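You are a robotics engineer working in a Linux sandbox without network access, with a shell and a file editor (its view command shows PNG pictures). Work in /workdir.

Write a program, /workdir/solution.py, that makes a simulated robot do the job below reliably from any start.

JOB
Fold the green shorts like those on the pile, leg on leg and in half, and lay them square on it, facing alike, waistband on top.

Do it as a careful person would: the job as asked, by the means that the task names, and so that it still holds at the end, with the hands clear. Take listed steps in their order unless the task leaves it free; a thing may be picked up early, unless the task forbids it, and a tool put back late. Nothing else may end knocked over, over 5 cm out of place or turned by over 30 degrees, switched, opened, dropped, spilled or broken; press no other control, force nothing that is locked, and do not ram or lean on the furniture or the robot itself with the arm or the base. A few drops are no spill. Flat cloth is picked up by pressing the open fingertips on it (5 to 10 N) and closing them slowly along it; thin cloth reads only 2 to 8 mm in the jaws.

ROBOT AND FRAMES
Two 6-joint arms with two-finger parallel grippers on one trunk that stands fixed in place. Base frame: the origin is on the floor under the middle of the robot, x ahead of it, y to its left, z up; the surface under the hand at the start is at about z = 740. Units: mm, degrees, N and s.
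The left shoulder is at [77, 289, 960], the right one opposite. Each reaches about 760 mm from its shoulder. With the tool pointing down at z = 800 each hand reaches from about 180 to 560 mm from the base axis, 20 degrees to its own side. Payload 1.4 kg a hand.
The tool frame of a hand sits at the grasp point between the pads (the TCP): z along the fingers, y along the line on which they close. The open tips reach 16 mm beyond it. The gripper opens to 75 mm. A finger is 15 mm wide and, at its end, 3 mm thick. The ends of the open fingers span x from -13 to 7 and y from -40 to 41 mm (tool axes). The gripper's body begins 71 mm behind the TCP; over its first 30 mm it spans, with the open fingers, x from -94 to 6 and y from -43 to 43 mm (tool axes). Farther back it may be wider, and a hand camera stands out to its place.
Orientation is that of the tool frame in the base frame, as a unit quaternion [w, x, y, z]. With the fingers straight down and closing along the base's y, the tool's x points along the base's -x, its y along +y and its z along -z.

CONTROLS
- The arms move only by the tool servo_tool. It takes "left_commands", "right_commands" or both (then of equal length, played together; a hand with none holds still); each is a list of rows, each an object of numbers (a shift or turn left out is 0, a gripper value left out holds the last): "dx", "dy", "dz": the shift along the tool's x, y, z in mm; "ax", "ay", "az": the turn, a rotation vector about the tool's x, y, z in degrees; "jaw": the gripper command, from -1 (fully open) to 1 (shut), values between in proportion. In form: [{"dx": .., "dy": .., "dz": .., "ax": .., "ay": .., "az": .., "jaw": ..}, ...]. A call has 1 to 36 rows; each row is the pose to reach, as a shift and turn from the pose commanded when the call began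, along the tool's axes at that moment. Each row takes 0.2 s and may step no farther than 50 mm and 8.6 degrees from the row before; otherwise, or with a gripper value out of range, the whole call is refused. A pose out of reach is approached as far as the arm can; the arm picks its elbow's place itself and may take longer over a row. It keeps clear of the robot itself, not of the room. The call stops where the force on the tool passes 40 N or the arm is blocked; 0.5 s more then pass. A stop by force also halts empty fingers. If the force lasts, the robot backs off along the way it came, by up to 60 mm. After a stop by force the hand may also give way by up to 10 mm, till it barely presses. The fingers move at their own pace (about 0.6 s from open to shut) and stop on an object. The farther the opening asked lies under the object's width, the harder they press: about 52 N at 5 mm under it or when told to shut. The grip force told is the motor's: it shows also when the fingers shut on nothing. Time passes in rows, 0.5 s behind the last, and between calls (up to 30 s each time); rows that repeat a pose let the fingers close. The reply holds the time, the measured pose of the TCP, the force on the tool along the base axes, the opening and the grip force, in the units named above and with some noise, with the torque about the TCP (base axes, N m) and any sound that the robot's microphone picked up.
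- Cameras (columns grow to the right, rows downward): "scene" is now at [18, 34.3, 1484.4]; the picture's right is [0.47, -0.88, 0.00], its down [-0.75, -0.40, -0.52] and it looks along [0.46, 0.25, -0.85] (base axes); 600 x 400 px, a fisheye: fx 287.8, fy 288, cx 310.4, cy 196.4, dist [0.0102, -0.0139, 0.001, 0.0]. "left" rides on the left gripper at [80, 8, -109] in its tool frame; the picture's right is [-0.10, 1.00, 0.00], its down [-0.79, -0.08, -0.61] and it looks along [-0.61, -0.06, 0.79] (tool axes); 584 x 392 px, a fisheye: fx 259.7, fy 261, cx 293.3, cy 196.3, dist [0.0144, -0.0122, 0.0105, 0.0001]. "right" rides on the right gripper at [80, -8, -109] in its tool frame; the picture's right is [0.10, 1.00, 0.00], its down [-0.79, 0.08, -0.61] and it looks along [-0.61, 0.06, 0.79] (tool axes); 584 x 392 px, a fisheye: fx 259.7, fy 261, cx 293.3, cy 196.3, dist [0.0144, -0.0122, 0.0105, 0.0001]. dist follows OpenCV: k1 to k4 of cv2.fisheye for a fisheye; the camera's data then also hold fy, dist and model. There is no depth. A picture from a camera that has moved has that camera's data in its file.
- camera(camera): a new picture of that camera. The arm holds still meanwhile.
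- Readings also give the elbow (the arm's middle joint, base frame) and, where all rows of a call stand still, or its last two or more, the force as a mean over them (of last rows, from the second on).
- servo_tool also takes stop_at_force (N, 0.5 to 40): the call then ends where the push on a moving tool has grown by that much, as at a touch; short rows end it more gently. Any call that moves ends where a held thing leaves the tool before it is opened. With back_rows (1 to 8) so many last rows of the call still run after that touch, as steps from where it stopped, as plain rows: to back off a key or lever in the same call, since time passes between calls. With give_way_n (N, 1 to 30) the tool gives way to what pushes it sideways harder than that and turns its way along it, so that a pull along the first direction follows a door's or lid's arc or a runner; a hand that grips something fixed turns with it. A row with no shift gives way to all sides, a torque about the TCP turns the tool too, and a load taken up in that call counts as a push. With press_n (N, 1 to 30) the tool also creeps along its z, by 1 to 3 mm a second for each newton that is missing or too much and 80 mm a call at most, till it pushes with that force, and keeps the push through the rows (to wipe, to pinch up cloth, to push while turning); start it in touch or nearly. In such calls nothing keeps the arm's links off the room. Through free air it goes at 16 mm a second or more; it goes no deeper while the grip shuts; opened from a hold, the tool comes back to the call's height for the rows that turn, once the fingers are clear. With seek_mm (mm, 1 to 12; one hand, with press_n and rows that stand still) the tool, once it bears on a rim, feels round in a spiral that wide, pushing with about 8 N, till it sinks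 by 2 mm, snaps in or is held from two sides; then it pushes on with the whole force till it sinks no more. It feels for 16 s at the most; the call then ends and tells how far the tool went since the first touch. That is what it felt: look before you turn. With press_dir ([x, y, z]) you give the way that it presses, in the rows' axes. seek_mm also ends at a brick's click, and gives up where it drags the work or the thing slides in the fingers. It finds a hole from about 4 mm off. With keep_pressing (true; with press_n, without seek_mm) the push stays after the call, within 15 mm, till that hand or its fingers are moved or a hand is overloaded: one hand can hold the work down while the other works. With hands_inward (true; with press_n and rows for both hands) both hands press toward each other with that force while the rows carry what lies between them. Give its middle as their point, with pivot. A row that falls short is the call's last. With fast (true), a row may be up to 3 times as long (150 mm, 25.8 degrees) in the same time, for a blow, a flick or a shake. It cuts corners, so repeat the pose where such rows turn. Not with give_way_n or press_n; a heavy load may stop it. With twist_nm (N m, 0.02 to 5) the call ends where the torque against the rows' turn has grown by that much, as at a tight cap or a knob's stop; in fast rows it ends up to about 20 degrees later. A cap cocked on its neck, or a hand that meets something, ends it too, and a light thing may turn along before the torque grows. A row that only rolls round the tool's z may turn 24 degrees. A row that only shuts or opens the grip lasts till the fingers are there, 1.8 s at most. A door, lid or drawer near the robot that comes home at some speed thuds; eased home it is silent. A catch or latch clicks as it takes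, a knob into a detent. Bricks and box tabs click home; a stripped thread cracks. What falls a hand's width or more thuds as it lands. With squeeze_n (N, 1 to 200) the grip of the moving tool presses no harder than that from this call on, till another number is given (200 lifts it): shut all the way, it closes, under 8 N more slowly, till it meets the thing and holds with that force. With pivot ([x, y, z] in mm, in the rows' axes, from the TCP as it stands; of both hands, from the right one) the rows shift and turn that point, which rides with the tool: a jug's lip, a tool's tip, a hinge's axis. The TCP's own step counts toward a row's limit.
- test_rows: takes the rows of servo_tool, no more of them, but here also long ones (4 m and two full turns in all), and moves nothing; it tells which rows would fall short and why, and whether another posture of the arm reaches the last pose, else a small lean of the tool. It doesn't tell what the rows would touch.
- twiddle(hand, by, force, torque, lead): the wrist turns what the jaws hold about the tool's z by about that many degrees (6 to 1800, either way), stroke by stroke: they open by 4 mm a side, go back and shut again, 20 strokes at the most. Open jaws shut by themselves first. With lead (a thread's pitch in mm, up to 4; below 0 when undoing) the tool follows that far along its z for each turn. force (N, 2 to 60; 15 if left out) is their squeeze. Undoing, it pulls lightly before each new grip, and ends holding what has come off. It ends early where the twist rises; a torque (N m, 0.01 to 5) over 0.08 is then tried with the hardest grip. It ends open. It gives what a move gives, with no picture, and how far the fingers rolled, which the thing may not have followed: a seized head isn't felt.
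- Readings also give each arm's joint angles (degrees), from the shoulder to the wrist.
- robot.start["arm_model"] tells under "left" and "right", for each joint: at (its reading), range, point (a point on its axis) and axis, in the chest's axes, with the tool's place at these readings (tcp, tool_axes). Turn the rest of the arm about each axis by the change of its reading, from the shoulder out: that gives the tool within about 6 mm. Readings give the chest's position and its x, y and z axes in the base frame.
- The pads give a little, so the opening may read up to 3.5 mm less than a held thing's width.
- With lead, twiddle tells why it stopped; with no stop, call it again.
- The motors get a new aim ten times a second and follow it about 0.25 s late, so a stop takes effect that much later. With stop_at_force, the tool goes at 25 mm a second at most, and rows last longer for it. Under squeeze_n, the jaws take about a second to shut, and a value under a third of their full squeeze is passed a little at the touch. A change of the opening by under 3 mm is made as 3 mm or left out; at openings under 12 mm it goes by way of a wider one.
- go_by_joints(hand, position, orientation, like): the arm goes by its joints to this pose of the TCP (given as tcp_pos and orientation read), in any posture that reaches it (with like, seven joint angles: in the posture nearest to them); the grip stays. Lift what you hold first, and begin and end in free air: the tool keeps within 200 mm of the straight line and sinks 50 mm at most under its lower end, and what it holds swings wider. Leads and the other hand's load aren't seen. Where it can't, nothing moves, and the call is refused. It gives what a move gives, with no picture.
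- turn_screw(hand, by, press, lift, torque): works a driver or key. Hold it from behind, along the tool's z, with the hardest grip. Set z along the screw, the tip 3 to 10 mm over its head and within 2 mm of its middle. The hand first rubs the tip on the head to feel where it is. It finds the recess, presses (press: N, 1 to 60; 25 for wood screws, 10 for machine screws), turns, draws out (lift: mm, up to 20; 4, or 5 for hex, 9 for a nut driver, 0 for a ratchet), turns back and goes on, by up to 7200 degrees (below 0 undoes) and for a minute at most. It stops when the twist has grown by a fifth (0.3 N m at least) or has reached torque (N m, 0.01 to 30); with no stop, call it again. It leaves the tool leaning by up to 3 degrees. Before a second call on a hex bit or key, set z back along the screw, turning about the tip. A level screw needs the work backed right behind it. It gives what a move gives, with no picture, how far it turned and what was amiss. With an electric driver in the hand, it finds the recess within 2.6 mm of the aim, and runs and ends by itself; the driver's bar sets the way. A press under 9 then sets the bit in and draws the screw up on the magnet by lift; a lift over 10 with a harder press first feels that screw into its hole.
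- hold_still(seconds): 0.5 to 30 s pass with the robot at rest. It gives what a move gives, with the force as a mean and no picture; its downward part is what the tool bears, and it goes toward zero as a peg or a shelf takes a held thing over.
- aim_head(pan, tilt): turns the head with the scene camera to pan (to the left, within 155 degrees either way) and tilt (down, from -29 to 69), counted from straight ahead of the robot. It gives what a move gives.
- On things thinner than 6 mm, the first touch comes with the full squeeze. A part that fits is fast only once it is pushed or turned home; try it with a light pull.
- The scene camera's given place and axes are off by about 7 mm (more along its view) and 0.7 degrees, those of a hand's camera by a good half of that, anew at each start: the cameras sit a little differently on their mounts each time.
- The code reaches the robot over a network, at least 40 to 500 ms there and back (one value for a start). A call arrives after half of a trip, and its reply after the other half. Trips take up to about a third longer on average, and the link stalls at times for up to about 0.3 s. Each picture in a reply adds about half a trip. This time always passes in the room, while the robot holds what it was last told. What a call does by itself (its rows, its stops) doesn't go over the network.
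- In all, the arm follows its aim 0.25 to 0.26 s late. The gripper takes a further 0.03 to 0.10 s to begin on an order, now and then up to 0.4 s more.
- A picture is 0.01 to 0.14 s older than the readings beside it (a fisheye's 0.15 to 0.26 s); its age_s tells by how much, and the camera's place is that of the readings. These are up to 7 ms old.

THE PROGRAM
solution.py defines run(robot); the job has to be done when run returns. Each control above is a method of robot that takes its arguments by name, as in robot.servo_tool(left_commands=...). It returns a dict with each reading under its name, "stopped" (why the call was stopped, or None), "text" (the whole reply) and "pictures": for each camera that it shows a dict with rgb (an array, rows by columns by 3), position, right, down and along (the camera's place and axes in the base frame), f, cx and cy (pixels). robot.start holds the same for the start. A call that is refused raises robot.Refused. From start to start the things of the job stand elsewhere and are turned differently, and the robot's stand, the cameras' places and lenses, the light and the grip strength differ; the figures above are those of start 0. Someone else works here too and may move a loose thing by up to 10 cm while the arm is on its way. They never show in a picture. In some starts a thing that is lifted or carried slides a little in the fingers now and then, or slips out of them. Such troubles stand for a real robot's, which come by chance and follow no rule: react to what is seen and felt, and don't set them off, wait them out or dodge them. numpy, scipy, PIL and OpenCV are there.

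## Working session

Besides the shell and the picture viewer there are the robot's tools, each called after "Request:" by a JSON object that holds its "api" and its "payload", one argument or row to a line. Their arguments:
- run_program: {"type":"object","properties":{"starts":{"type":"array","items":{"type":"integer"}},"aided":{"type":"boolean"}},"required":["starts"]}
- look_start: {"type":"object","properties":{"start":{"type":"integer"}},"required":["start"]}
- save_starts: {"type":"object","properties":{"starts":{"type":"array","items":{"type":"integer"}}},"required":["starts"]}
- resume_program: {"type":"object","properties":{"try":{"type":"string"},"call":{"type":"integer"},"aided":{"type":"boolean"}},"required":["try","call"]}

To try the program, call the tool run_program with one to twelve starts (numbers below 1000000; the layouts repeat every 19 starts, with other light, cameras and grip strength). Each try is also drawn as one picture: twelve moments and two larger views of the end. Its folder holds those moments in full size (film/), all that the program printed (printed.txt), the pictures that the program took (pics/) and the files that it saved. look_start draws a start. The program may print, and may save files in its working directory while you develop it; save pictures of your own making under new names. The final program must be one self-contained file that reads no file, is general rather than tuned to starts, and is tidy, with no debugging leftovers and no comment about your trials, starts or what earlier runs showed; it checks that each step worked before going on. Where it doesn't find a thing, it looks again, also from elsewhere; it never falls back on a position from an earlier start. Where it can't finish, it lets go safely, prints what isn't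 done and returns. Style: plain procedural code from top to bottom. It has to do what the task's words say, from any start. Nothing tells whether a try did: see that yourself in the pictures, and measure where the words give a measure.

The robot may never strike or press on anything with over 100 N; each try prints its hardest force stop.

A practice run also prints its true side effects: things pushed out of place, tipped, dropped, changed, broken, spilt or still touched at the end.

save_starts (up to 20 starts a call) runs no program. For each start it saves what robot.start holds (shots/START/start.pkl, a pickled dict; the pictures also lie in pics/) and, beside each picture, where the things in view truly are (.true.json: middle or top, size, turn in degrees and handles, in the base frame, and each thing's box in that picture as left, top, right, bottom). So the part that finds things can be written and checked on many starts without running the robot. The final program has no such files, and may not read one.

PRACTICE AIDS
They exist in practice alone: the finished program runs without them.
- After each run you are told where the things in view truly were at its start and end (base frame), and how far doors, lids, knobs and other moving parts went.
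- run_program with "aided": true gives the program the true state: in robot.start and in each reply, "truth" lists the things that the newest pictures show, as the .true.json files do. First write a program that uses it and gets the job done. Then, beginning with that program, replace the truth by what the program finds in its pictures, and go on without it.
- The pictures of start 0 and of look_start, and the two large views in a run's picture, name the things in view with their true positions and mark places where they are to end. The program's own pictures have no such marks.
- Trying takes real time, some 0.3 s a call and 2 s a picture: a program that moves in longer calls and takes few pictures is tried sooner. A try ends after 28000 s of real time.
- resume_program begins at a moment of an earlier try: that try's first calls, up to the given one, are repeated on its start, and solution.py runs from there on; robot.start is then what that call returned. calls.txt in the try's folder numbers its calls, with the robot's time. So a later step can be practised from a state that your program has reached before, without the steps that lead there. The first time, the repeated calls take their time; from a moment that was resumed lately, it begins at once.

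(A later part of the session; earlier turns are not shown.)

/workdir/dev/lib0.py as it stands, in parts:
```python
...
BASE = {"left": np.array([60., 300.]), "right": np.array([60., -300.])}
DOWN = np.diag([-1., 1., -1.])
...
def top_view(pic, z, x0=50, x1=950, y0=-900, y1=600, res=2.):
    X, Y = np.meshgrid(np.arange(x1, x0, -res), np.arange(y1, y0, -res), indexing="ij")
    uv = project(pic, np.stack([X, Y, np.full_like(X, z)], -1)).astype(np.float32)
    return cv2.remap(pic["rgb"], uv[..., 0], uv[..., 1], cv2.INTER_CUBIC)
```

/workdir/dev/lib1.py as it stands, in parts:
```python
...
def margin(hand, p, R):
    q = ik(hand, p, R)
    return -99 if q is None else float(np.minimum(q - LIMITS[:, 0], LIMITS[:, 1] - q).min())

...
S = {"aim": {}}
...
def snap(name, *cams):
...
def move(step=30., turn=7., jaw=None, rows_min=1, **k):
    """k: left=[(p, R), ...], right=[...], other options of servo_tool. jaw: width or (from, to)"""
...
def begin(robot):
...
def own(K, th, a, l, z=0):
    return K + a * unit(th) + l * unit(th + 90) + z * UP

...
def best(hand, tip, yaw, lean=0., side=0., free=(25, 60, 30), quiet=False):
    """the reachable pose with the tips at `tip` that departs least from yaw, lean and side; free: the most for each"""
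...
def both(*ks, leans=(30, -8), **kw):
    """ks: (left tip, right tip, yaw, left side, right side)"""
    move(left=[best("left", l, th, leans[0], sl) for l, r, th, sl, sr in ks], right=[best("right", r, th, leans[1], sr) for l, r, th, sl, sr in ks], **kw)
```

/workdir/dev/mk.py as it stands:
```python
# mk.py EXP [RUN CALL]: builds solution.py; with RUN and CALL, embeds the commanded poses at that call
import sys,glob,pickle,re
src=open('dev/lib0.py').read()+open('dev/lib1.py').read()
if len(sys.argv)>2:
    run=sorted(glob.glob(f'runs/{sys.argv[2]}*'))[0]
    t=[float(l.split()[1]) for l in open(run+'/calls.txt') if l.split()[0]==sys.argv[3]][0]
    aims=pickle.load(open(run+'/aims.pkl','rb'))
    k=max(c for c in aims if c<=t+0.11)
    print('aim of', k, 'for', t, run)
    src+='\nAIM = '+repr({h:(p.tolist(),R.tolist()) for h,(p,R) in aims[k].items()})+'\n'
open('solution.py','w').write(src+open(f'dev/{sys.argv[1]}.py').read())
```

View /workdir/dev/a.png

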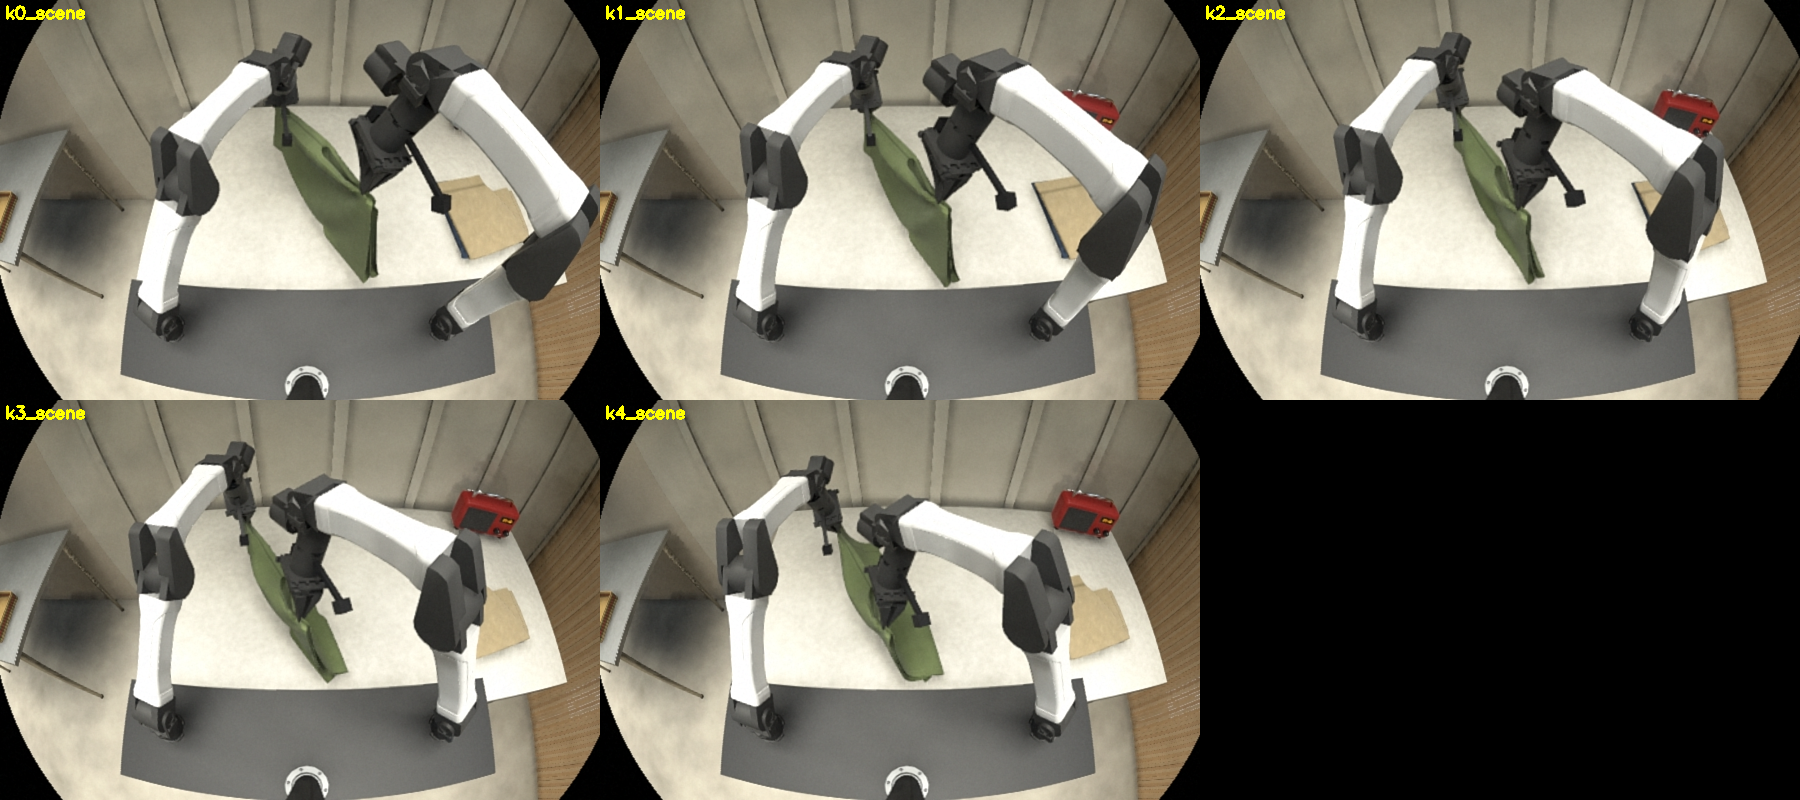

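View /workdir/runs/022_start0/film.png

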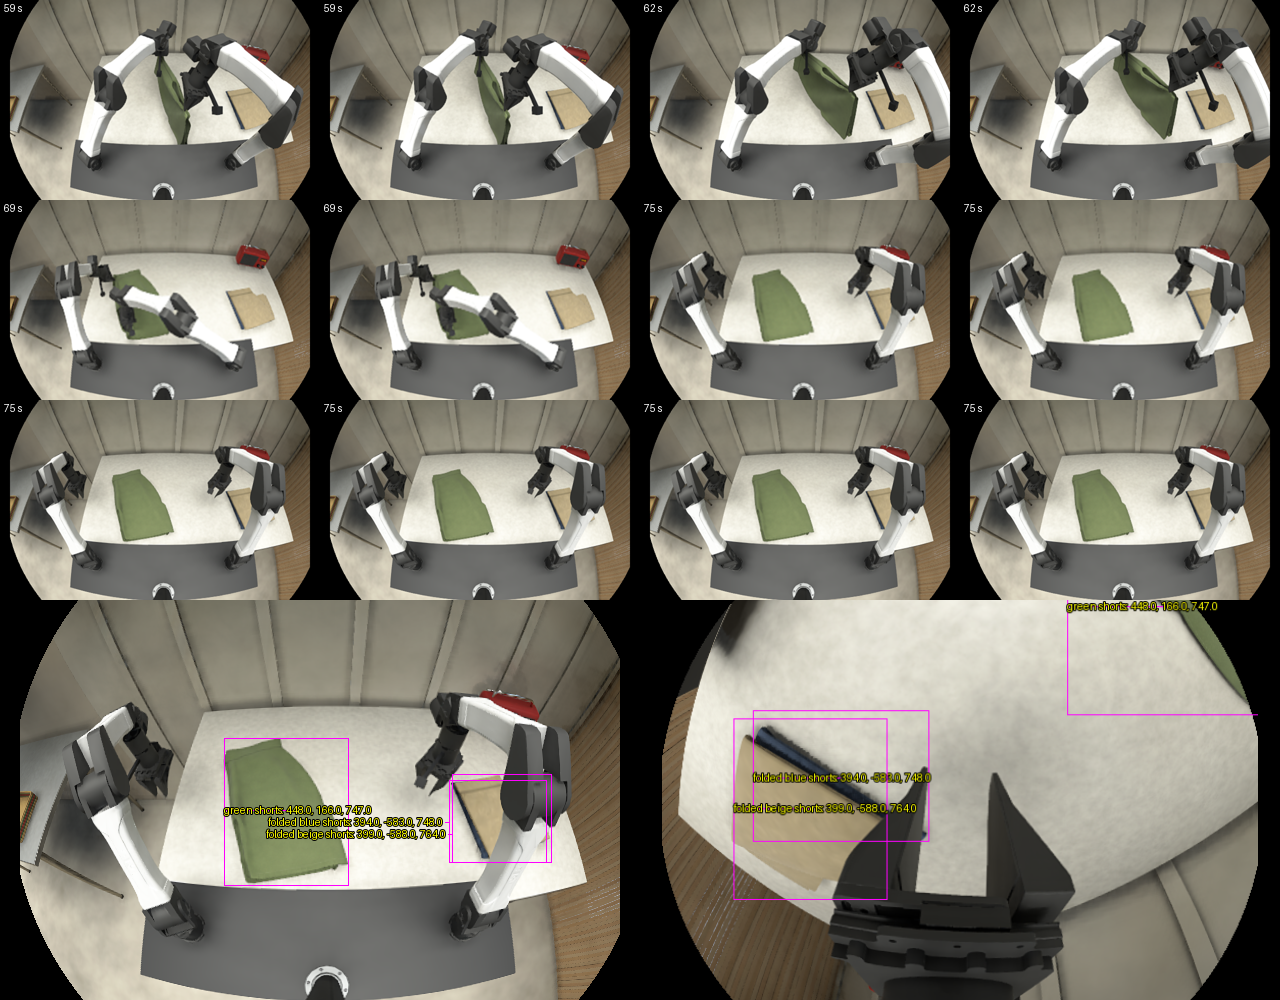

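```bash
cd /workdir && for e in e3 e4 e5 e6 e8 e10 e11 e12 e13; do echo "#### $e"; cat dev/$e.py | cut -c1-260; done; cat runs/020_start0/printed.txt | cut -c1-220
```

```text
#### e3

def slide(K0, th0, K1, th1, spots, force=6):
    def at(f, F=0, dz=0):
        K, th = K0 + (K1 - K0) * f, th0 + (th1 - th0) * f
        out = {}
        for h, (a, l) in spots.items():
            tip = K + a * unit(th) + l * unit(th + 90)
            out[h] = raised(loaded(h, easy(h, tip + 2 * UP, th - 10), -F * UP), dz)
        return out
    move(**{h: [x] for h, x in at(0, 0, 35).items()}, step=45, jaw=0)
    move(**{h: [x] for h, x in at(0, force).items()}, step=15)
    w = [at(f, force) for f in np.linspace(0, 1, 7)[1:]]
    move(**{h: [x[h] for x in w] for h in spots}, step=25)
    move(**{h: [at(1)[h], at(1, 0, 40)[h]] for h in spots}, step=25)

def pinch(spec, width=50, force=7):
    """spec: hand -> (tip, yaw, shift during closing)"""
    x = {h: easy(h, t + 2 * UP, yaw, yaw) for h, (t, yaw, s) in spec.items()}
    move(**{h: [raised(x[h], 30)] for h in x}, step=45, jaw=width)
    move(**{h: [loaded(h, x[h], -force * UP)] for h in x}, step=15)
    snap("press" + "".join(x), *x)
    x = {h: (x[h][0] + spec[h][2], x[h][1]) for h in x}
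    move(**{h: [loaded(h, x[h], -force * UP)] for h in x}, rows_min=8, jaw=(width, 0))
    snap("pinch" + "".join(x), *x)

def run(robot):
    begin(robot)
    robot.aim_head(pan=0, tilt=58)
    K, th, c = true_pose()
    slide(K, th, np.array([540, 20, TABLE]), 35, {"left": (-90, 200), "right": (-10, -190)})
    move(left=[easy("left", (380, 380, 860), 20)], right=[easy("right", (420, -250, 860), 20)], step=45)
    snap("slid", "scene")
    K, th, c = true_pose()
    print(K, th)
    hem = c[0] + 32 * unit(th - 45)
    waist = c[3] + 25 * unit(th - 180) + 27 * unit(th - 90)
    move(left=[easy("left", waist + 80 * UP, th - 20, th - 20)], right=[easy("right", (300, 0, 860), 70)], step=45)
    pinch({"right": (hem, 85, 20 * unit(-5)), "left": (waist, th - 20, 20 * unit(th - 110))})
    snap("pinched", "scene")
#### e4

def rel(h, xs):
    p0, R0 = S["aim"][h]
    return [dict(zip(("dx", "dy", "dz", "ax", "ay", "az"), map(float, [*(R0.T @ (p - p0)), *Rot.from_matrix(R0.T @ R).as_rotvec(degrees=True)]))) for p, R in xs]

def test(label, **k):
    t = time.time()
    try:
        r = S["robot"].test_rows(**{h + "_commands": rel(h, xs) for h, xs in k.items()})
        print(label, "::", r["text"][:420].replace("\n", " | "), [x for x in r if x not in ("text", "pictures", "truth", "stopped")], f"[{time.time()-t:.1f}]")
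    except S["robot"].Refused as e:
        print(label, "refused", e)

def run(robot):
    begin(robot)
    robot.aim_head(pan=0, tilt=58)
    move(left=[at_tip((330, 330, 940), tool(5)), at_tip((180, 560, 950), tool(60))], right=[at_tip((330, -100, 900), tool(30)), at_tip((300, 0, 860), tool(70))], step=48)
    for y, yaw, lean, toward in ((300, 90, 32, 90), (300, 75, 32, 75), (300, 105, 36, 105), (150, 90, 0, 90), (-220, 0, 0, 0), (-220, 90, 0, 0), (-220, 45, 0, 0), (-220, 0, 30, 180), (-220, -45, 0, 0)):
        test(f"y={y} yaw={yaw} lean={lean}", right=[at_tip((x, y, 742), tool(yaw, lean, toward)) for x in range(300, 139, -10)])
    move(right=[at_tip((330, -60, 800), tool(100, 40, 130))], step=48)
    snap("a", "right")
    move(right=[at_tip((300, -480, 830), tool(60, 30, 150))], step=48)
    snap("b", "right")
#### e5

def run(robot):
    begin(robot)
    robot.aim_head(pan=0, tilt=58)
    K, th, c = true_pose()
    slide(K, th, np.array([412, 50, TABLE]), 0, {"left": (-70, 220), "right": (-70, -220)})
    move(left=[at_tip((330, 400, 880), tool(20)), at_tip((180, 560, 900), tool(60))], right=[at_tip((330, -100, 860), tool(30)), at_tip((280, 100, 840), tool(90, 20, 90))], step=48)
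    snap("slid", "scene")
    K, th, c = true_pose()
    print(K, th)
    hem = c[0] + 32 * unit(th) + 25 * unit(th - 90)
    waist = c[3] + 35 * unit(th - 180) + 32 * unit(th - 90)
    x = pinch({"right": (hem, 90, 20 * unit(0))}, name="hem")["right"]
    move(right=[raised(x, 40), at_tip((290, 140, 850), tool(80, 35, 80))], left=[S["aim"]["left"], easy("left", (450, 420, 850), 10)], step=35)
    snap("half", "scene")
    move(left=[easy("left", waist + 60 * UP, 0, 0)], step=45)
    x = pinch({"left": (waist, 0, 20 * unit(-90))}, name="waist")
    snap("pinched", "scene")
#### e6

def run(robot):
    begin(robot)
    move(left=[easy("left", (669, 174, 752), 0, 0), easy("left", (668, 160, 800), 0, 0)], right=[S["aim"]["right"], at_tip((270, 120, 920), tool(70, 30, 75))], step=35, jaw=0)
    snap("a", "scene")
    move(left=[rolled("left", (665, 100, 865), 20), rolled("left", (665, 30, 890), 45)], right=[at_tip((255, 30, 975), tool(55, 25, 70)), at_tip((245, -70, 960), tool(45, 20, 70))], step=35)
    snap("b", "scene")
    move(left=[rolled("left", (665, -60, 860), 75), rolled("left", (665, -120, 785), 90)], right=[at_tip((245, -180, 880), tool(40, 20, 90)), at_tip((245, -240, 780), tool(40, 30, 90))], step=35)
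    snap("c", "scene", "left", "right")
    move(left=[S["aim"]["left"], rolled("left", (665, -145, 800), 90)], right=[S["aim"]["right"], at_tip((245, -280, 790), tool(40, 30, 90))], jaw=30, rows_min=2)
    move(left=[rolled("left", (640, -120, 870), 90), rolled("left", (500, 150, 930), 0), at_tip((300, 450, 920), tool(30))], right=[at_tip((255, -300, 880), tool(40, 10, 90)), at_tip((300, -400, 930), tool(0)), at_tip((250, -520, 930), tool(-40))], step=48)
    snap("d", "scene")
#### e8

def feel(h):
    r = S["r"]; p, R = pose(r, h)
    print("   Mtool", (R.T @ np.array(r[h + "_moment"]) * 100).round(0), "F", r[h + "_force"], "ytilt %.1f" % np.degrees(np.arcsin(R[2, 1])), "z %.1f" % tip_of(h)[2])

def run(robot):
    begin(robot)
    K, th, c = true_pose()
    tip = own(K, th, -160, 0, 2)
    x = easy("right", tip, 0, 0)
    move(right=[raised(x, 30)], step=45, jaw=72)
    feel("right")
    snap("hover", "right")
    for t in (0, 2, 4, 6, 4, 2, 0, -2, -4, -6, -8, -6, -4):
        x = at_tip(tip, tool(0) @ rot([1, 0, 0], t))
        move(right=[loaded("right", x, -12 * UP)], step=15)
        feel("right")
        if t in (6, -8): snap("t%d" % t, "right")
#### e10

def run(robot):
    begin(robot)
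    p, R = best("left", (632, 27, 742), 0, free=(15, 50, 0))
    tip = p + 16 * R[:, 2]
    move(left=[best("left", (560, 200, 860), 0, 25), raised((p, R), 30)], right=[best("right", (255, 30, 800), 0, -14)] * 2, step=45)
    move(left=[S["aim"]["left"]], jaw=50)
    spec = press({"left": (tip, R)}, 50)
    snap("w0", "left")
    close(spec, 50)
    snap("w1", "left")
    def both(*ks, **kw):
        move(left=[best("left", l, th, 35, sl) for l, r, th, sl, sr in ks], right=[best("right", r, th, -10, sr) for l, r, th, sl, sr in ks], **kw)
    move(left=[(p, R)])
    both(((630, 25, 800), (255, 30, 830), 0, 0, 0), ((625, 20, 900), (250, 0, 930), 3, 0, 0), ((615, 0, 990), (245, -75, 1035), 11, 0, 0), step=35)
    snap("hang", "scene", "left", "right")
    both(((615, 50, 930), (245, -10, 965), 9, 0, 0), ((618, 140, 840), (243, 105, 860), 5, -10, 0), ((620, 225, 765), (242, 215, 765), 1, -25, -10), step=25)
    snap("laid", "scene", "left", "right")
    move(left=[S["aim"]["left"]], right=[S["aim"]["right"]], jaw=36)
    both(((620, 262, 765), (242, 250, 765), 1, -25, -10), ((620, 262, 830), (242, 240, 830), 1, -10, 0), step=25)
    move(left=[best("left", (300, 450, 900), 30)], right=[best("right", (280, -400, 900), -20)], step=48)
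    snap("d", "scene")
#### e11

def rows_to(h, xs):
    p0, R0 = S["aim"][h]
    return [dict(zip(("dx", "dy", "dz", "ax", "ay", "az"), map(float, [*(R0.T @ (p - p0)), *Rot.from_matrix(R0.T @ R).as_rotvec(degrees=True)]))) for p, R in xs]

def run(robot):
    begin(robot)
    move(left=[at_tip((480, 400, 900), tool(0))], right=[at_tip((330, -250, 900), tool(0))], step=48)
    rng = np.random.default_rng(0)
    out = []
    for i in range(220):
        th = rng.uniform(-5, 25)
        z = rng.choice([742, 742, 760, 850, 1000])
        r = np.array([rng.uniform(235, 330), rng.uniform(-60, 230), z + rng.uniform(0, 40)])
        l = r + rng.uniform(340, 400) * unit(th); l[2] = z
        L = best("left", l, th, 30, rng.uniform(-15, 5), quiet=True)
        Rr = best("right", r, th, rng.uniform(-15, 5), rng.uniform(-5, 30), quiet=True)
        if min(margin("left", *L), margin("right", *Rr)) < 2: continue
        try:
            t = robot.test_rows(left_commands=rows_to("left", [L, L]), right_commands=rows_to("right", [raised(Rr, 0), Rr]))["text"]
        except robot.Refused as e:
            t = "REF " + str(e)
        out.append((L, Rr, t))
    pickle.dump(out, open("tests.pkl", "wb"))
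    for o in out[:8]: print(o[2])
#### e12

def run(robot):
    begin(robot)
    robot.aim_head(pan=0, tilt=58)
    K0, th0, c = true_pose()
    K1, th1 = np.array([407, 85, TABLE]), 20
    fs = np.linspace(0, 1, 4)
    drag({h: [(own(K0 + (K1 - K0) * f, th0 + (th1 - th0) * f, -110 - 6 * f, s * (190 - 42 * f)), th0 + (th1 - th0) * f) for f in fs] for h, s in (("left", 1), ("right", -1))}, force=6)
    move(left=[best("left", (330, 450, 880), 20)], right=[best("right", (300, -330, 880), 0)], step=45)
    snap("closed", "scene")
    K, th, c = true_pose()
    print(K, th)
#### e13

def run(robot):
    begin(robot)
    robot.aim_head(pan=0, tilt=58)
    K0, th0, c = true_pose()
    K1, th1 = np.array([407, 85, TABLE]), 20
    fs = np.linspace(0, 1, 4)
    x = {h: [best(h, own(K0 + (K1 - K0) * f, th0 + (th1 - th0) * f, -60 - 6 * f, s * (190 - 40 * f), 5), th0 + (th1 - th0) * f, free=(40, 45, 20)) for f in fs] for h, s in (("left", 1), ("right", -1))}
    move(**{h: [raised(x[h][0], 35)] for h in x}, step=45, jaw=0)
    move(**{h: [loaded(h, x[h][0], -5 * UP)] for h in x}, step=20)
    snap("p0", "scene", "right")
    for i in (1, 2, 3):
        print("want", [(x[h][i][0] + 16 * x[h][i][1][:, 2]).round() for h in x])
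        move(**{h: [loaded(h, x[h][i], -5 * UP)] for h in x}, step=20)
        snap("p%d" % i, "scene", "right")
    move(**{h: [x[h][3], raised(x[h][3], 50)] for h in x}, step=20)
    snap("p4", "scene")
   best right [255  36 785] -> [  2. -12.  38.] 
move left tip=[514.9 296.6 853.6] lean=20 F=[-2.8, -1.2, -1.0] w=0.0 g=29.4 t=44.2  err [-5.1 -3.1 -6.4] [25s]
move right tip=[255.   36.1 774.9] lean=39 F=[1.5, 0.8, -0.4] w=4.2 g=10.6 t=44.2  err [ -0.1   0.1 -10.1] [25s]
   best left [632.  27. 742.] -> [ 0. 38.  0.] 
move left tip=[642.6  18.5 784.5] lean=40 F=[-2.7, 2.8, -0.2] w=49.9 g=0.1 t=46.4  err [10.1 -7.9 12.1] [35s]
move left tip=[635.8  19.2 750.5] lean=37 F=[0.4, 0.6, 14.5] w=49.9 g=0.0 t=48.8  err [ 46.1 -25.5  74.4] [36s]
   Mx 0.33 F [0.4, 0.6, 14.5] ytilt -1.3 z 750.5
move left tip=[636.3  20.3 750. ] lean=38 F=[1.3, 0.9, 13.9] w=49.7 g=0.0 t=49.8  err [ 48.1 -26.4  75.2] [14s]
   Mx 0.23 F [1.3, 0.9, 13.9] ytilt -2.6 z 750.0
move left tip=[636.8  21.4 749.7] lean=38 F=[1.0, -0.8, 14.7] w=49.9 g=0.1 t=50.8  err [ 49.2 -26.   75.4] [12s]
   Mx 0.01 F [1.0, -0.8, 14.7] ytilt -3.6 z 749.7
  TRUTH w0 {'centre': [438, 27, 744], 'top_z': 780, 'own_corners': [[178, 268, 744], [173, -206, 745], [667, -175, 744], [670, 219, 749]], 'neck': [689, 24, 742]}
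move left tip=[639.6  16.7 750.1] lean=39 F=[0.6, -0.7, 14.3] w=3.9 g=52.3 t=53.5  err [ 51.8 -30.4  75.7] [38s]
  TRUTH w1 {'centre': [446, 25, 744], 'top_z': 780, 'own_corners': [[197, 278, 744], [182, -208, 744], [674, -164, 745], [682, 192, 752]], 'neck': [689, 24, 765]}
move left tip=[639.8  18.3 755. ] lean=41 F=[-6.2, 1.2, 5.1] w=3.9 g=52.2 t=55.3  err [ 7.2 -8.3 12.5] [12s]
   best left [630  25 800] -> [ 0. 38. -2.] 
   best left [625  25 900] -> [ 2. 42. -2.] 
   best left [615  10 990] -> [10. 52. -5.] 
   best right [ 245  -75 1035] -> [12. -3. 25.] 
move left tip=[609.3   8.9 966.2] lean=50 F=[-2.2, 2.0, -1.8] w=3.9 g=52.1 t=58.5  err [ -5.2  -0.8 -23.1] [22s]
move right tip=[ 250.   -74.3 1021.3] lean=25 F=[0.1, -0.4, -2.5] w=4.2 g=10.5 t=58.5  err [  4.9   0.6 -13.8] [22s]
  TRUTH hang {'centre': [417, -37, 878], 'top_z': 1027, 'own_corners': [[155, -74, 776], [163, -122, 774], [639, -27, 776], [623, 54, 789]], 'neck': [660, 22, 964]}
   best left [615  60 930] -> [10. 42. -2.] 
   best right [242 215 765] -> [  4. -16.  20.] 
move left tip=[616.6 225.7 764. ] lean=39 F=[-5.2, -1.1, 0.7] w=3.9 g=52.1 t=64.3  err [-3.3 -9.  -1.2] [37s]
move right tip=[246.9 214.6 769.1] lean=25 F=[-1.1, -2.2, 0.7] w=4.2 g=10.2 t=64.3  err [ 4.6 -0.8  4.1] [37s]
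  TRUTH laid {'centre': [433, 115, 748], 'top_z': 772, 'own_corners': [[184, -27, 742], [184, -44, 759], [668, 45, 743], [642, 127, 741]], 'neck': [668, 231, 759]}
move left tip=[617.8 226.7 764.8] lean=39 F=[0.6, -0.4, 0.7] w=35.9 g=0.0 t=66.8  err [-2.2 -8.  -0.4] [9s]
move right tip=[247.  215.  769.1] lean=25 F=[-1.8, -4.1, 0.7] w=36.1 g=0.0 t=66.8  err [ 4.7 -0.4  4.1] [9s]
   best right [242 250 765] -> [ -3. -20.  25.] 
   best right [242 240 830] -> [ 2. -8. 22.] 
move left tip=[619.4 268.2 809.9] lean=32 F=[1.8, 0.6, -0.9] w=35.9 g=0.1 t=68.8  err [ -0.5  -3.4 -20.1] [12s]
move right tip=[241.4 241.7 823.7] lean=25 F=[-0.4, -0.2, -1.0] w=36.1 g=0.1 t=68.8  err [-0.6  1.4 -6.4] [12s]
move left tip=[306.  448.4 884.1] lean=2 F=[2.2, 0.7, -0.4] w=35.9 g=0.2 t=72.5  err [  5.8  -1.2 -15.9] [4s]
move right tip=[ 284.2 -397.9  891. ] lean=2 F=[-1.6, 1.3, -1.1] w=36.1 g=0.1 t=72.5  err [ 3.8  1.7 -9. ] [4s]
  TRUTH d {'centre': [433, 115, 747], 'top_z': 772, 'own_corners': [[184, -28, 741], [184, -40, 761], [669, 41, 743], [643, 127, 741]], 'neck': [671, 234, 752]}
```

```bash
cd /workdir && python3 - <<'E'
import pickle
exec(open('dev/lib0.py').read())
l=pickle.load(open('runs/003_start0/log.pkl','rb'))
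ims=[]
for k in ['pile1','pile2','pile3']:
    for c,p in l[k]['pictures'].items():
        ims.append(cv2.resize(p['rgb'][...,::-1],(600,400)))
l=pickle.load(open('runs/020_start0/log.pkl','rb'))
for k in ['hang_scene','hang_left','hang_right']:
    for c,p in l[k]['pictures'].items():
        ims.append(cv2.resize(p['rgb'][...,::-1],(600,400)))
cv2.imwrite('dev/a.png',np.vstack([np.hstack(ims[:3]),np.hstack(ims[3:6])]))
E
```

```text
(no output)
```

View /workdir/dev/a.png

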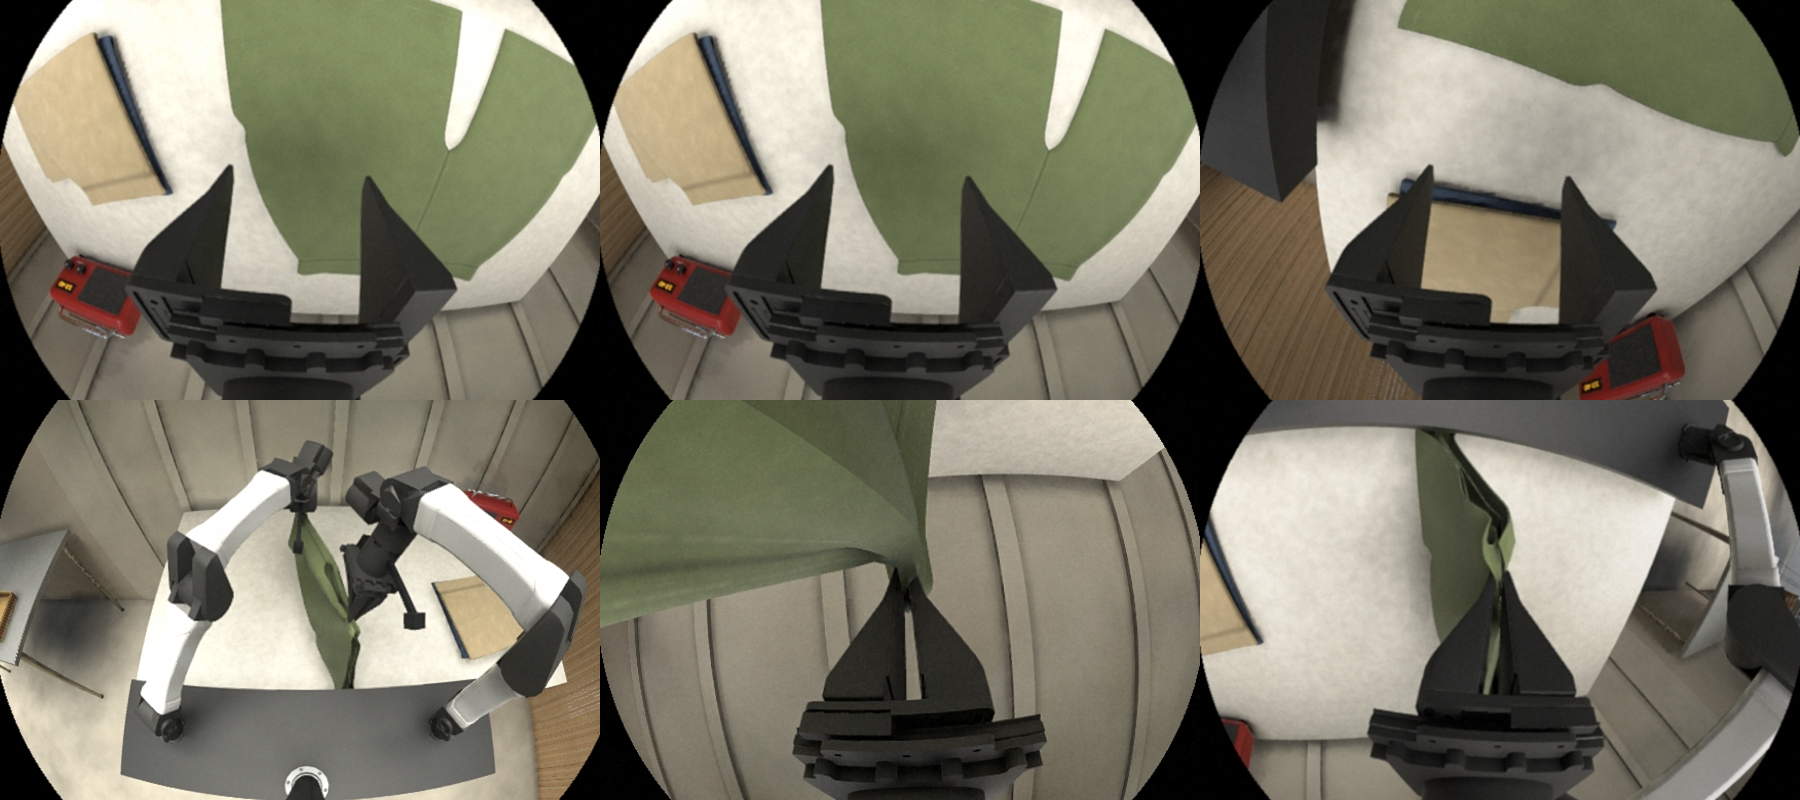

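```bash
cd /workdir && cat > dev/e16.py <<'E'

def run(robot):
    begin(robot)
    both(((610, 15, 960), (245, -75, 1025), 12, -30, 15), ((610, 45, 920), (245, -45, 1005), 12, -35, 15), ((610, 140, 895), (243, 40, 975), 12, -35, 15), step=25)
    snap("k0", "scene")
    both(((610, 215, 835), (242, 140, 865), 10, -35, 15), ((608, 300, 765), (242, 235, 765), 9, -30, 15), step=25)
    snap("laid", "scene")
    move(left=[S["aim"]["left"]], right=[S["aim"]["right"]], jaw=36)
    both(((602, 335, 765), (238, 265, 765), 9, -25, 15), ((602, 335, 830), (242, 255, 830), 9, -10, 20), step=25)
    move(left=[best("left", (300, 450, 900), 30)], right=[best("right", (280, -400, 900), -20)], step=48)
    snap("d", "scene")
E
python3 dev/mk.py e16 020 34
```

```text
aim of 58.5 for 59.6 runs/020_start0
```

Request:
{"api": "resume_program", "payload": {
  "try": "020_start0",
  "call": 34,
  "aided": true
}}

```text
start 0: the program ran to its end; ended at 75 s after 8 calls; force stops 0; side effects: none; picture: runs/024_start0/film.png
truly, at the start (base frame, mm): green shorts middle [463.0, 15.0, 743.0], its own corners (two of the hem, then the upper outer ends) [[242.0, 344.0, 746.0], [209.0, -289.0, 746.0], [694.0, -196.0, 747.0], [714.0, 197.0, 751.0]], the middle of its top edge [705.0, 2.0, 742.0], 100% lying open; folded beige shorts middle [399.0, -588.0, 764.0], turned -78.0 degrees; folded blue shorts middle [394.0, -583.0, 748.0], turned -81.0 degrees
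truly, at the end (base frame, mm): green shorts middle [432.0, 160.0, 747.0], its own corners (two of the hem, then the upper outer ends) [[197.0, -6.0, 741.0], [199.0, -17.0, 765.0], [672.0, 107.0, 752.0], [667.0, 130.0, 742.0]], the middle of its top edge [658.0, 303.0, 751.0], 50% lying open; folded beige shorts middle [399.0, -588.0, 764.0], turned -78.0 degrees; folded blue shorts middle [394.0, -583.0, 748.0], turned -81.0 degrees
   best left [610  15 960] -> [ 12.  32. -30.] 
   best right [ 245  -75 1025] -> [12. -0. 15.] 
   best right [ 245  -45 1005] -> [12. -6. 15.] 
move left tip=[602.  136.6 872.6] lean=43 F=[2.1, -2.2, -0.3] w=3.6 g=51.2 t=63.2  err [ -7.5  -3.4 -22.1] [26s]
move right tip=[248.7  37.4 971.6] lean=16 F=[-0.3, -1.0, -0.8] w=4.2 g=10.2 t=63.2  err [ 5.1 -2.8 -3.3] [26s]
  TRUTH k0 {'centre': [406, 49, 818], 'top_z': 978, 'own_corners': [[147, -41, 742], [149, -72, 753], [627, 6, 742], [614, 73, 741]], 'neck': [653, 142, 860]}
   best right [242 235 765] -> [  9. -16.  28.] 
move left tip=[607.2 291.3 762.5] lean=42 F=[-1.8, -0.2, 1.4] w=3.9 g=52.4 t=67.1  err [-0.7 -8.3 -2.7] [25s]
move right tip=[245.9 237.2 770.7] lean=32 F=[-3.2, -5.5, 0.5] w=4.2 g=9.8 t=67.1  err [3.6 1.9 5.6] [25s]
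  TRUTH laid {'centre': [432, 160, 747], 'top_z': 775, 'own_corners': [[197, -5, 742], [199, -19, 764], [671, 108, 752], [666, 131, 742]], 'neck': [658, 297, 757]}
move left tip=[607.7 291.7 762.4] lean=42 F=[-2.3, -1.2, 0.2] w=35.9 g=0.0 t=68.8  err [-0.2 -8.  -2.7] [10s]
move right tip=[246.4 237.8 771.7] lean=32 F=[-1.0, -2.0, 1.3] w=36.1 g=0.0 t=68.8  err [4.1 2.5 6.6] [10s]
   best right [238 265 765] -> [  4. -20.  32.] 
   best right [242 255 830] -> [ 9. -0. 25.] 
move left tip=[598.8 330.8 809.6] lean=31 F=[0.2, 0.1, -1.0] w=35.9 g=0.0 t=71.1  err [ -3.1  -3.8 -20.3] [13s]
move right tip=[241.6 253.5 818.7] lean=25 F=[0.6, 0.4, -1.6] w=36.1 g=0.0 t=71.1  err [ -0.3  -1.5 -11.3] [13s]
move left tip=[304.9 447.6 884.6] lean=1 F=[-0.4, 0.4, -0.6] w=35.9 g=0.0 t=74.9  err [  4.8  -2.  -15.4] [5s]
move right tip=[ 280.7 -399.   889.9] lean=2 F=[-1.7, 0.3, 0.2] w=36.1 g=0.1 t=74.9  err [  0.4   0.7 -10.1] [5s]
  TRUTH d {'centre': [432, 160, 747], 'top_z': 774, 'own_corners': [[197, -6, 741], [199, -17, 765], [672, 107, 752], [667, 130, 742]], 'neck': [658, 303, 751]}
```

View /workdir/runs/024_start0/film.png

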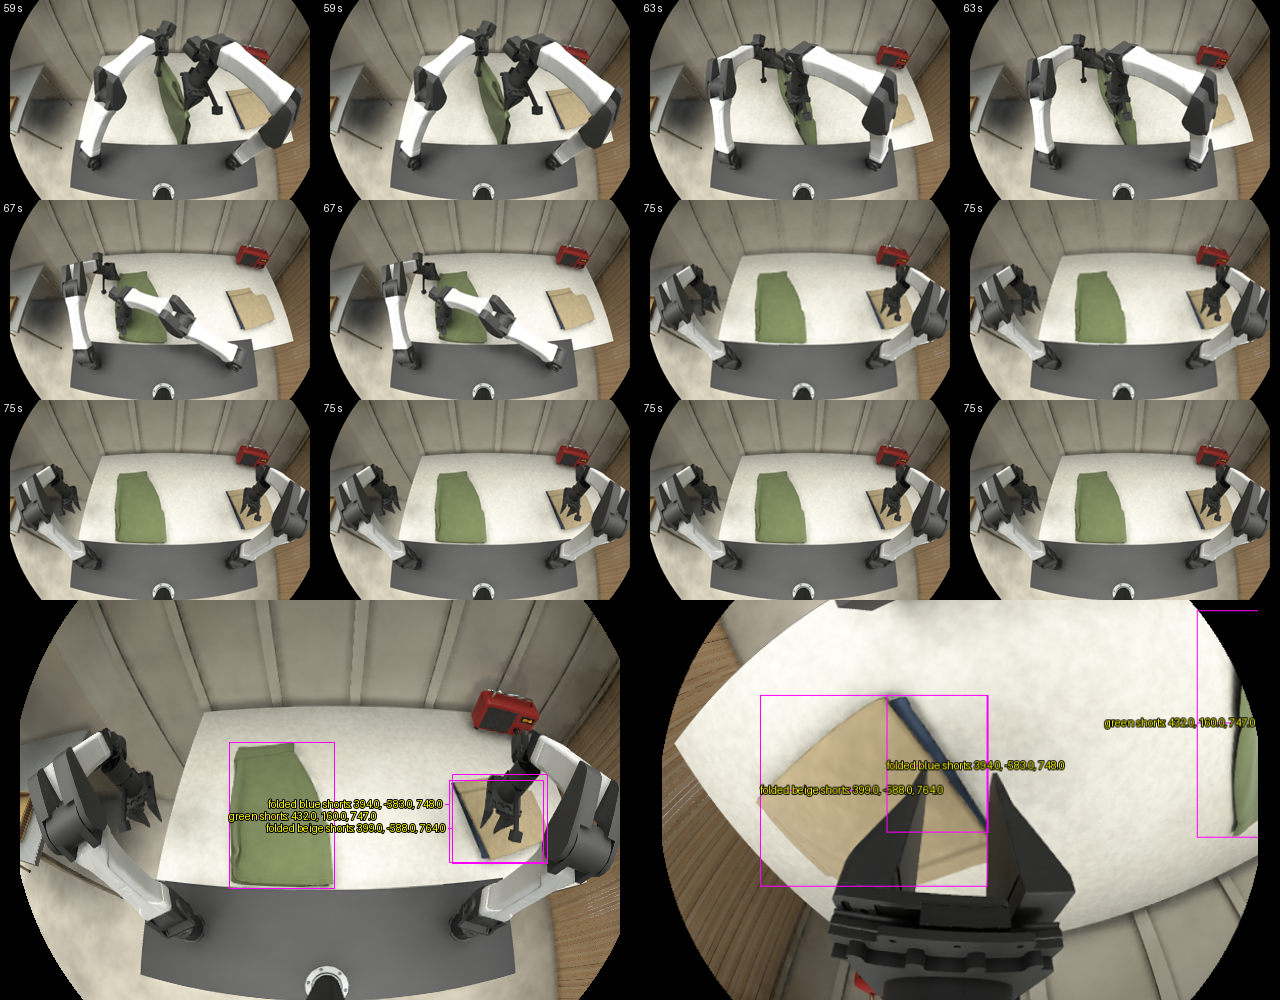

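```bash
cd /workdir && python3 - <<'E'
import pickle
exec(open('dev/lib0.py').read())
l=pickle.load(open('runs/024_start0/log.pkl','rb'))
a=top_view(l['d_scene']['pictures']['scene'],750,120,760,-100,400,0.8)[...,::-1].copy()
l=pickle.load(open('runs/013_start0/log.pkl','rb'))
b=top_view(l['closed_scene']['pictures']['scene'],745,120,760,-350,400,0.8)[...,::-1].copy()
im=np.hstack([a,b]).astype(float)
cv2.imwrite('dev/b.png',np.clip((im-30)*1.6,0,255).astype(np.uint8))
E
```

```text
(no output)
```

View /workdir/dev/b.png

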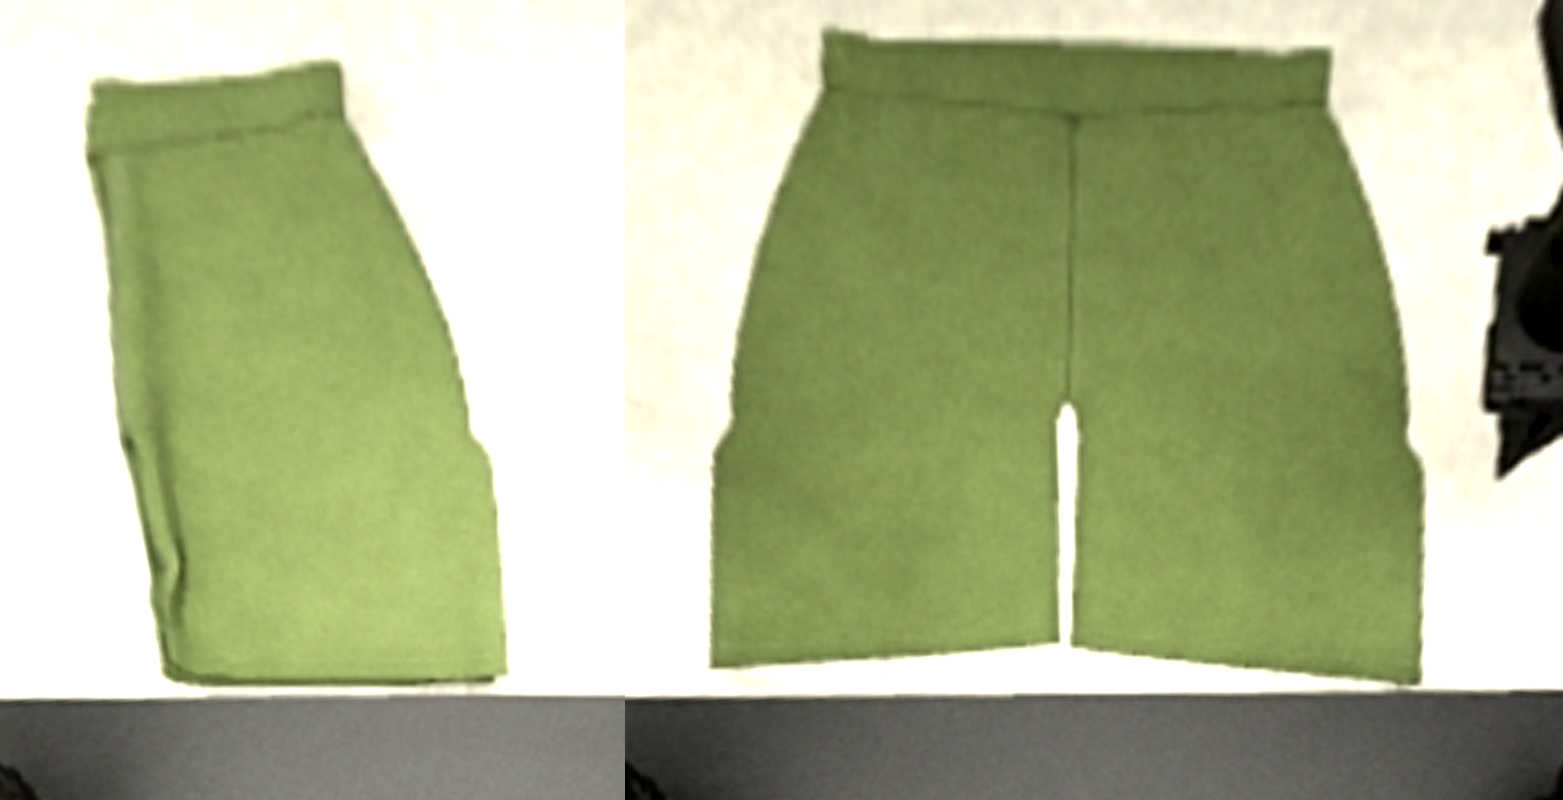

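```bash
cd /workdir && cat > dev/t.py <<'E'
import json,glob
exec(open('dev/lib0.py').read()); exec(open('dev/lib1.py').read())
np.set_printoptions(suppress=True, precision=0)
for s in range(19):
    T={}
    for f in glob.glob(f'shots/{s}/pics/*.true.json'):
        for t in json.load(open(f))['things']: T[t['name']]=t
    P=[t for n,t in T.items() if n.startswith('folded')]
    g=T.get('green shorts')
    if not P: print(s,'no pile', list(T)); continue
    p=max(P,key=lambda t:t['centre'][2]); th=(p['yaw']+180)%180-90
    c=np.array(p['centre']); c[2]=785
    out=[]
    for l in (-100,-40):
        tip=own(c,th,-130,l)
        x=best('right',tip,th-90,0,0,free=(20,60,30),quiet=True)
        e=Rot.from_matrix(x[1]@DOWN.T).as_euler('ZYX',degrees=True)*[1,-1,1]
        out.append(f"{tip[:2]} r={np.linalg.norm(tip[:2]-BASE['right']):.0f} e={e-[th-90,0,0]} m={margin('right',*x):.0f}")
    print(s,len(P),p['size'],c[:2],round(th),'|',' | '.join(out),'| farleft',own(c,th,139,158)[:2], 'nearleft',own(c,th,-139,158)[:2])
E
python3 dev/t.py
```

```text
0 2 [317.0, 278.0, 16.0] [ 399. -588.] 12 | [ 293. -713.] r=474 e=[ 0. -0.  0.] m=16 | [ 280. -654.] r=417 e=[ 0. -0.  0.] m=32 | farleft [ 502. -405.] nearleft [ 230. -462.]
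1 2 [317.0, 278.0, 16.0] [ 385. -619.] 8 | [ 270. -736.] r=484 e=[-0.  2.  0.] m=18 | [ 262. -677.] r=427 e=[ 0. -0.  0.] m=30 | farleft [ 501. -443.] nearleft [ 225. -482.]
2 no pile ['green shorts']
3 no pile ['green shorts']
4 2 [317.0, 278.0, 16.0] [ 368. -527.] 5 | [ 247. -638.] r=386 e=[ 0. -0.  0.] m=38 | [ 242. -578.] r=332 e=[ 0. -0.  0.] m=46 | farleft [ 493. -357.] nearleft [ 216. -382.]
5 no pile ['green shorts']
6 2 [317.0, 278.0, 16.0] [ 395. -586.] -14 | [ 245. -652.] r=397 e=[ 0. -0.  0.] m=37 | [ 259. -593.] r=355 e=[ 0. -0.  0.] m=44 | farleft [ 568. -466.] nearleft [ 298. -399.]
7 no pile ['green shorts']
8 no pile ['green shorts']
9 no pile ['green shorts']
10 no pile ['green shorts']
11 no pile ['green shorts']
12 no pile ['green shorts']
13 no pile ['green shorts']
14 no pile ['green shorts']
15 no pile ['green shorts']
16 no pile ['green shorts']
17 2 [317.0, 278.0, 16.0] [ 440. -484.] -3 | [ 305. -577.] r=370 e=[ 0. -0.  0.] m=42 | [ 308. -517.] r=330 e=[ 0. -0.  0.] m=47 | farleft [ 587. -333.] nearleft [ 309. -319.]
18 no pile ['green shorts']
```

```bash
cd /workdir && python3 - <<'E'
import re
s=open('dev/t.py').read()
s=s.replace("    P=[t for n","""    for f in glob.glob(f'runs/008_start{s}/log.pkl'):
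        for r in pickle.load(open(f,'rb')).values():
            for t in r.get('truth',[]): T[t['name']]=t
    P=[t for n""").replace("if not P: print(s,'no pile', list(T)); continue","if not P: continue")
open('dev/t.py','w').write(s)
E
python3 dev/t.py
```

```text
0 2 [317.0, 278.0, 16.0] [ 399. -588.] 12 | [ 293. -713.] r=474 e=[ 0. -0.  0.] m=16 | [ 280. -654.] r=417 e=[ 0. -0.  0.] m=32 | farleft [ 502. -405.] nearleft [ 230. -462.]
1 2 [317.0, 278.0, 16.0] [ 385. -619.] 8 | [ 270. -736.] r=484 e=[-0.  2.  0.] m=18 | [ 262. -677.] r=427 e=[ 0. -0.  0.] m=30 | farleft [ 501. -443.] nearleft [ 225. -482.]
2 2 [317.0, 278.0, 16.0] [ 407. -653.] -2 | [ 274. -748.] r=497 e=[0. 5. 0.] m=20 | [ 276. -688.] r=444 e=[ 0. -0.  0.] m=27 | farleft [ 551. -500.] nearleft [ 274. -490.]
3 2 [317.0, 278.0, 16.0] [ 420. -612.] 13 | [ 316. -739.] r=508 e=[0. 7. 0.] m=22 | [ 302. -680.] r=451 e=[ 0. -0.  0.] m=24 | farleft [ 520. -427.] nearleft [ 249. -489.]
4 2 [317.0, 278.0, 16.0] [ 368. -527.] 5 | [ 247. -638.] r=386 e=[ 0. -0.  0.] m=38 | [ 242. -578.] r=332 e=[ 0. -0.  0.] m=46 | farleft [ 493. -357.] nearleft [ 216. -382.]
5 2 [317.0, 278.0, 16.0] [ 426. -542.] -13 | [ 277. -610.] r=378 e=[ 0. -0.  0.] m=41 | [ 290. -552.] r=341 e=[ 0. -0.  0.] m=46 | farleft [ 597. -419.] nearleft [ 326. -357.]
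6 2 [317.0, 278.0, 16.0] [ 395. -586.] -14 | [ 245. -652.] r=397 e=[ 0. -0.  0.] m=37 | [ 259. -593.] r=355 e=[ 0. -0.  0.] m=44 | farleft [ 568. -466.] nearleft [ 298. -399.]
7 2 [317.0, 278.0, 16.0] [ 420. -514.] 13 | [ 316. -641.] r=426 e=[ 0. -0.  0.] m=31 | [ 302. -582.] r=372 e=[ 0. -0.  0.] m=40 | farleft [ 520. -329.] nearleft [ 249. -391.]
8 2 [317.0, 278.0, 16.0] [ 448. -529.] 9 | [ 335. -648.] r=444 e=[ 0. -0.  0.] m=27 | [ 326. -589.] r=393 e=[ 0. -0.  0.] m=37 | farleft [ 561. -351.] nearleft [ 286. -395.]
9 2 [317.0, 278.0, 16.0] [ 405. -728.] 26 | [ 332. -875.] r=636 e=[ 0. 38. -0.] m=28 | [ 306. -821.] r=576 e=[ 0. 22.  0.] m=22 | farleft [ 461. -525.] nearleft [ 211. -647.]
10 2 [317.0, 278.0, 16.0] [ 424. -669.] 25 | [ 348. -815.] r=590 e=[-2. 25.  2.] m=20 | [ 323. -760.] r=530 e=[ 0. 12.  0.] m=22 | farleft [ 483. -467.] nearleft [ 231. -585.]
11 2 [317.0, 278.0, 16.0] [ 433. -636.] 4 | [ 310. -745.] r=510 e=[-0.  7.  2.] m=24 | [ 306. -685.] r=457 e=[ 0. -0.  0.] m=23 | farleft [ 561. -469.] nearleft [ 283. -488.]
13 2 [317.0, 278.0, 16.0] [ 364. -491.] -22 | [ 206. -535.] r=277 e=[ 0. -0.  0.] m=51 | [ 228. -479.] r=246 e=[ 0. -0.  0.] m=42 | farleft [ 552. -397.] nearleft [ 294. -292.]
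14 1 [317.0, 278.0, 16.0] [ 440. -527.] 4 | [ 317. -636.] r=423 e=[ 0. -0.  0.] m=32 | [ 313. -576.] r=374 e=[ 0. -0.  0.] m=41 | farleft [ 568. -360.] nearleft [ 290. -379.]
17 2 [317.0, 278.0, 16.0] [ 440. -484.] -3 | [ 305. -577.] r=370 e=[ 0. -0.  0.] m=42 | [ 308. -517.] r=330 e=[ 0. -0.  0.] m=47 | farleft [ 587. -333.] nearleft [ 309. -319.]
```

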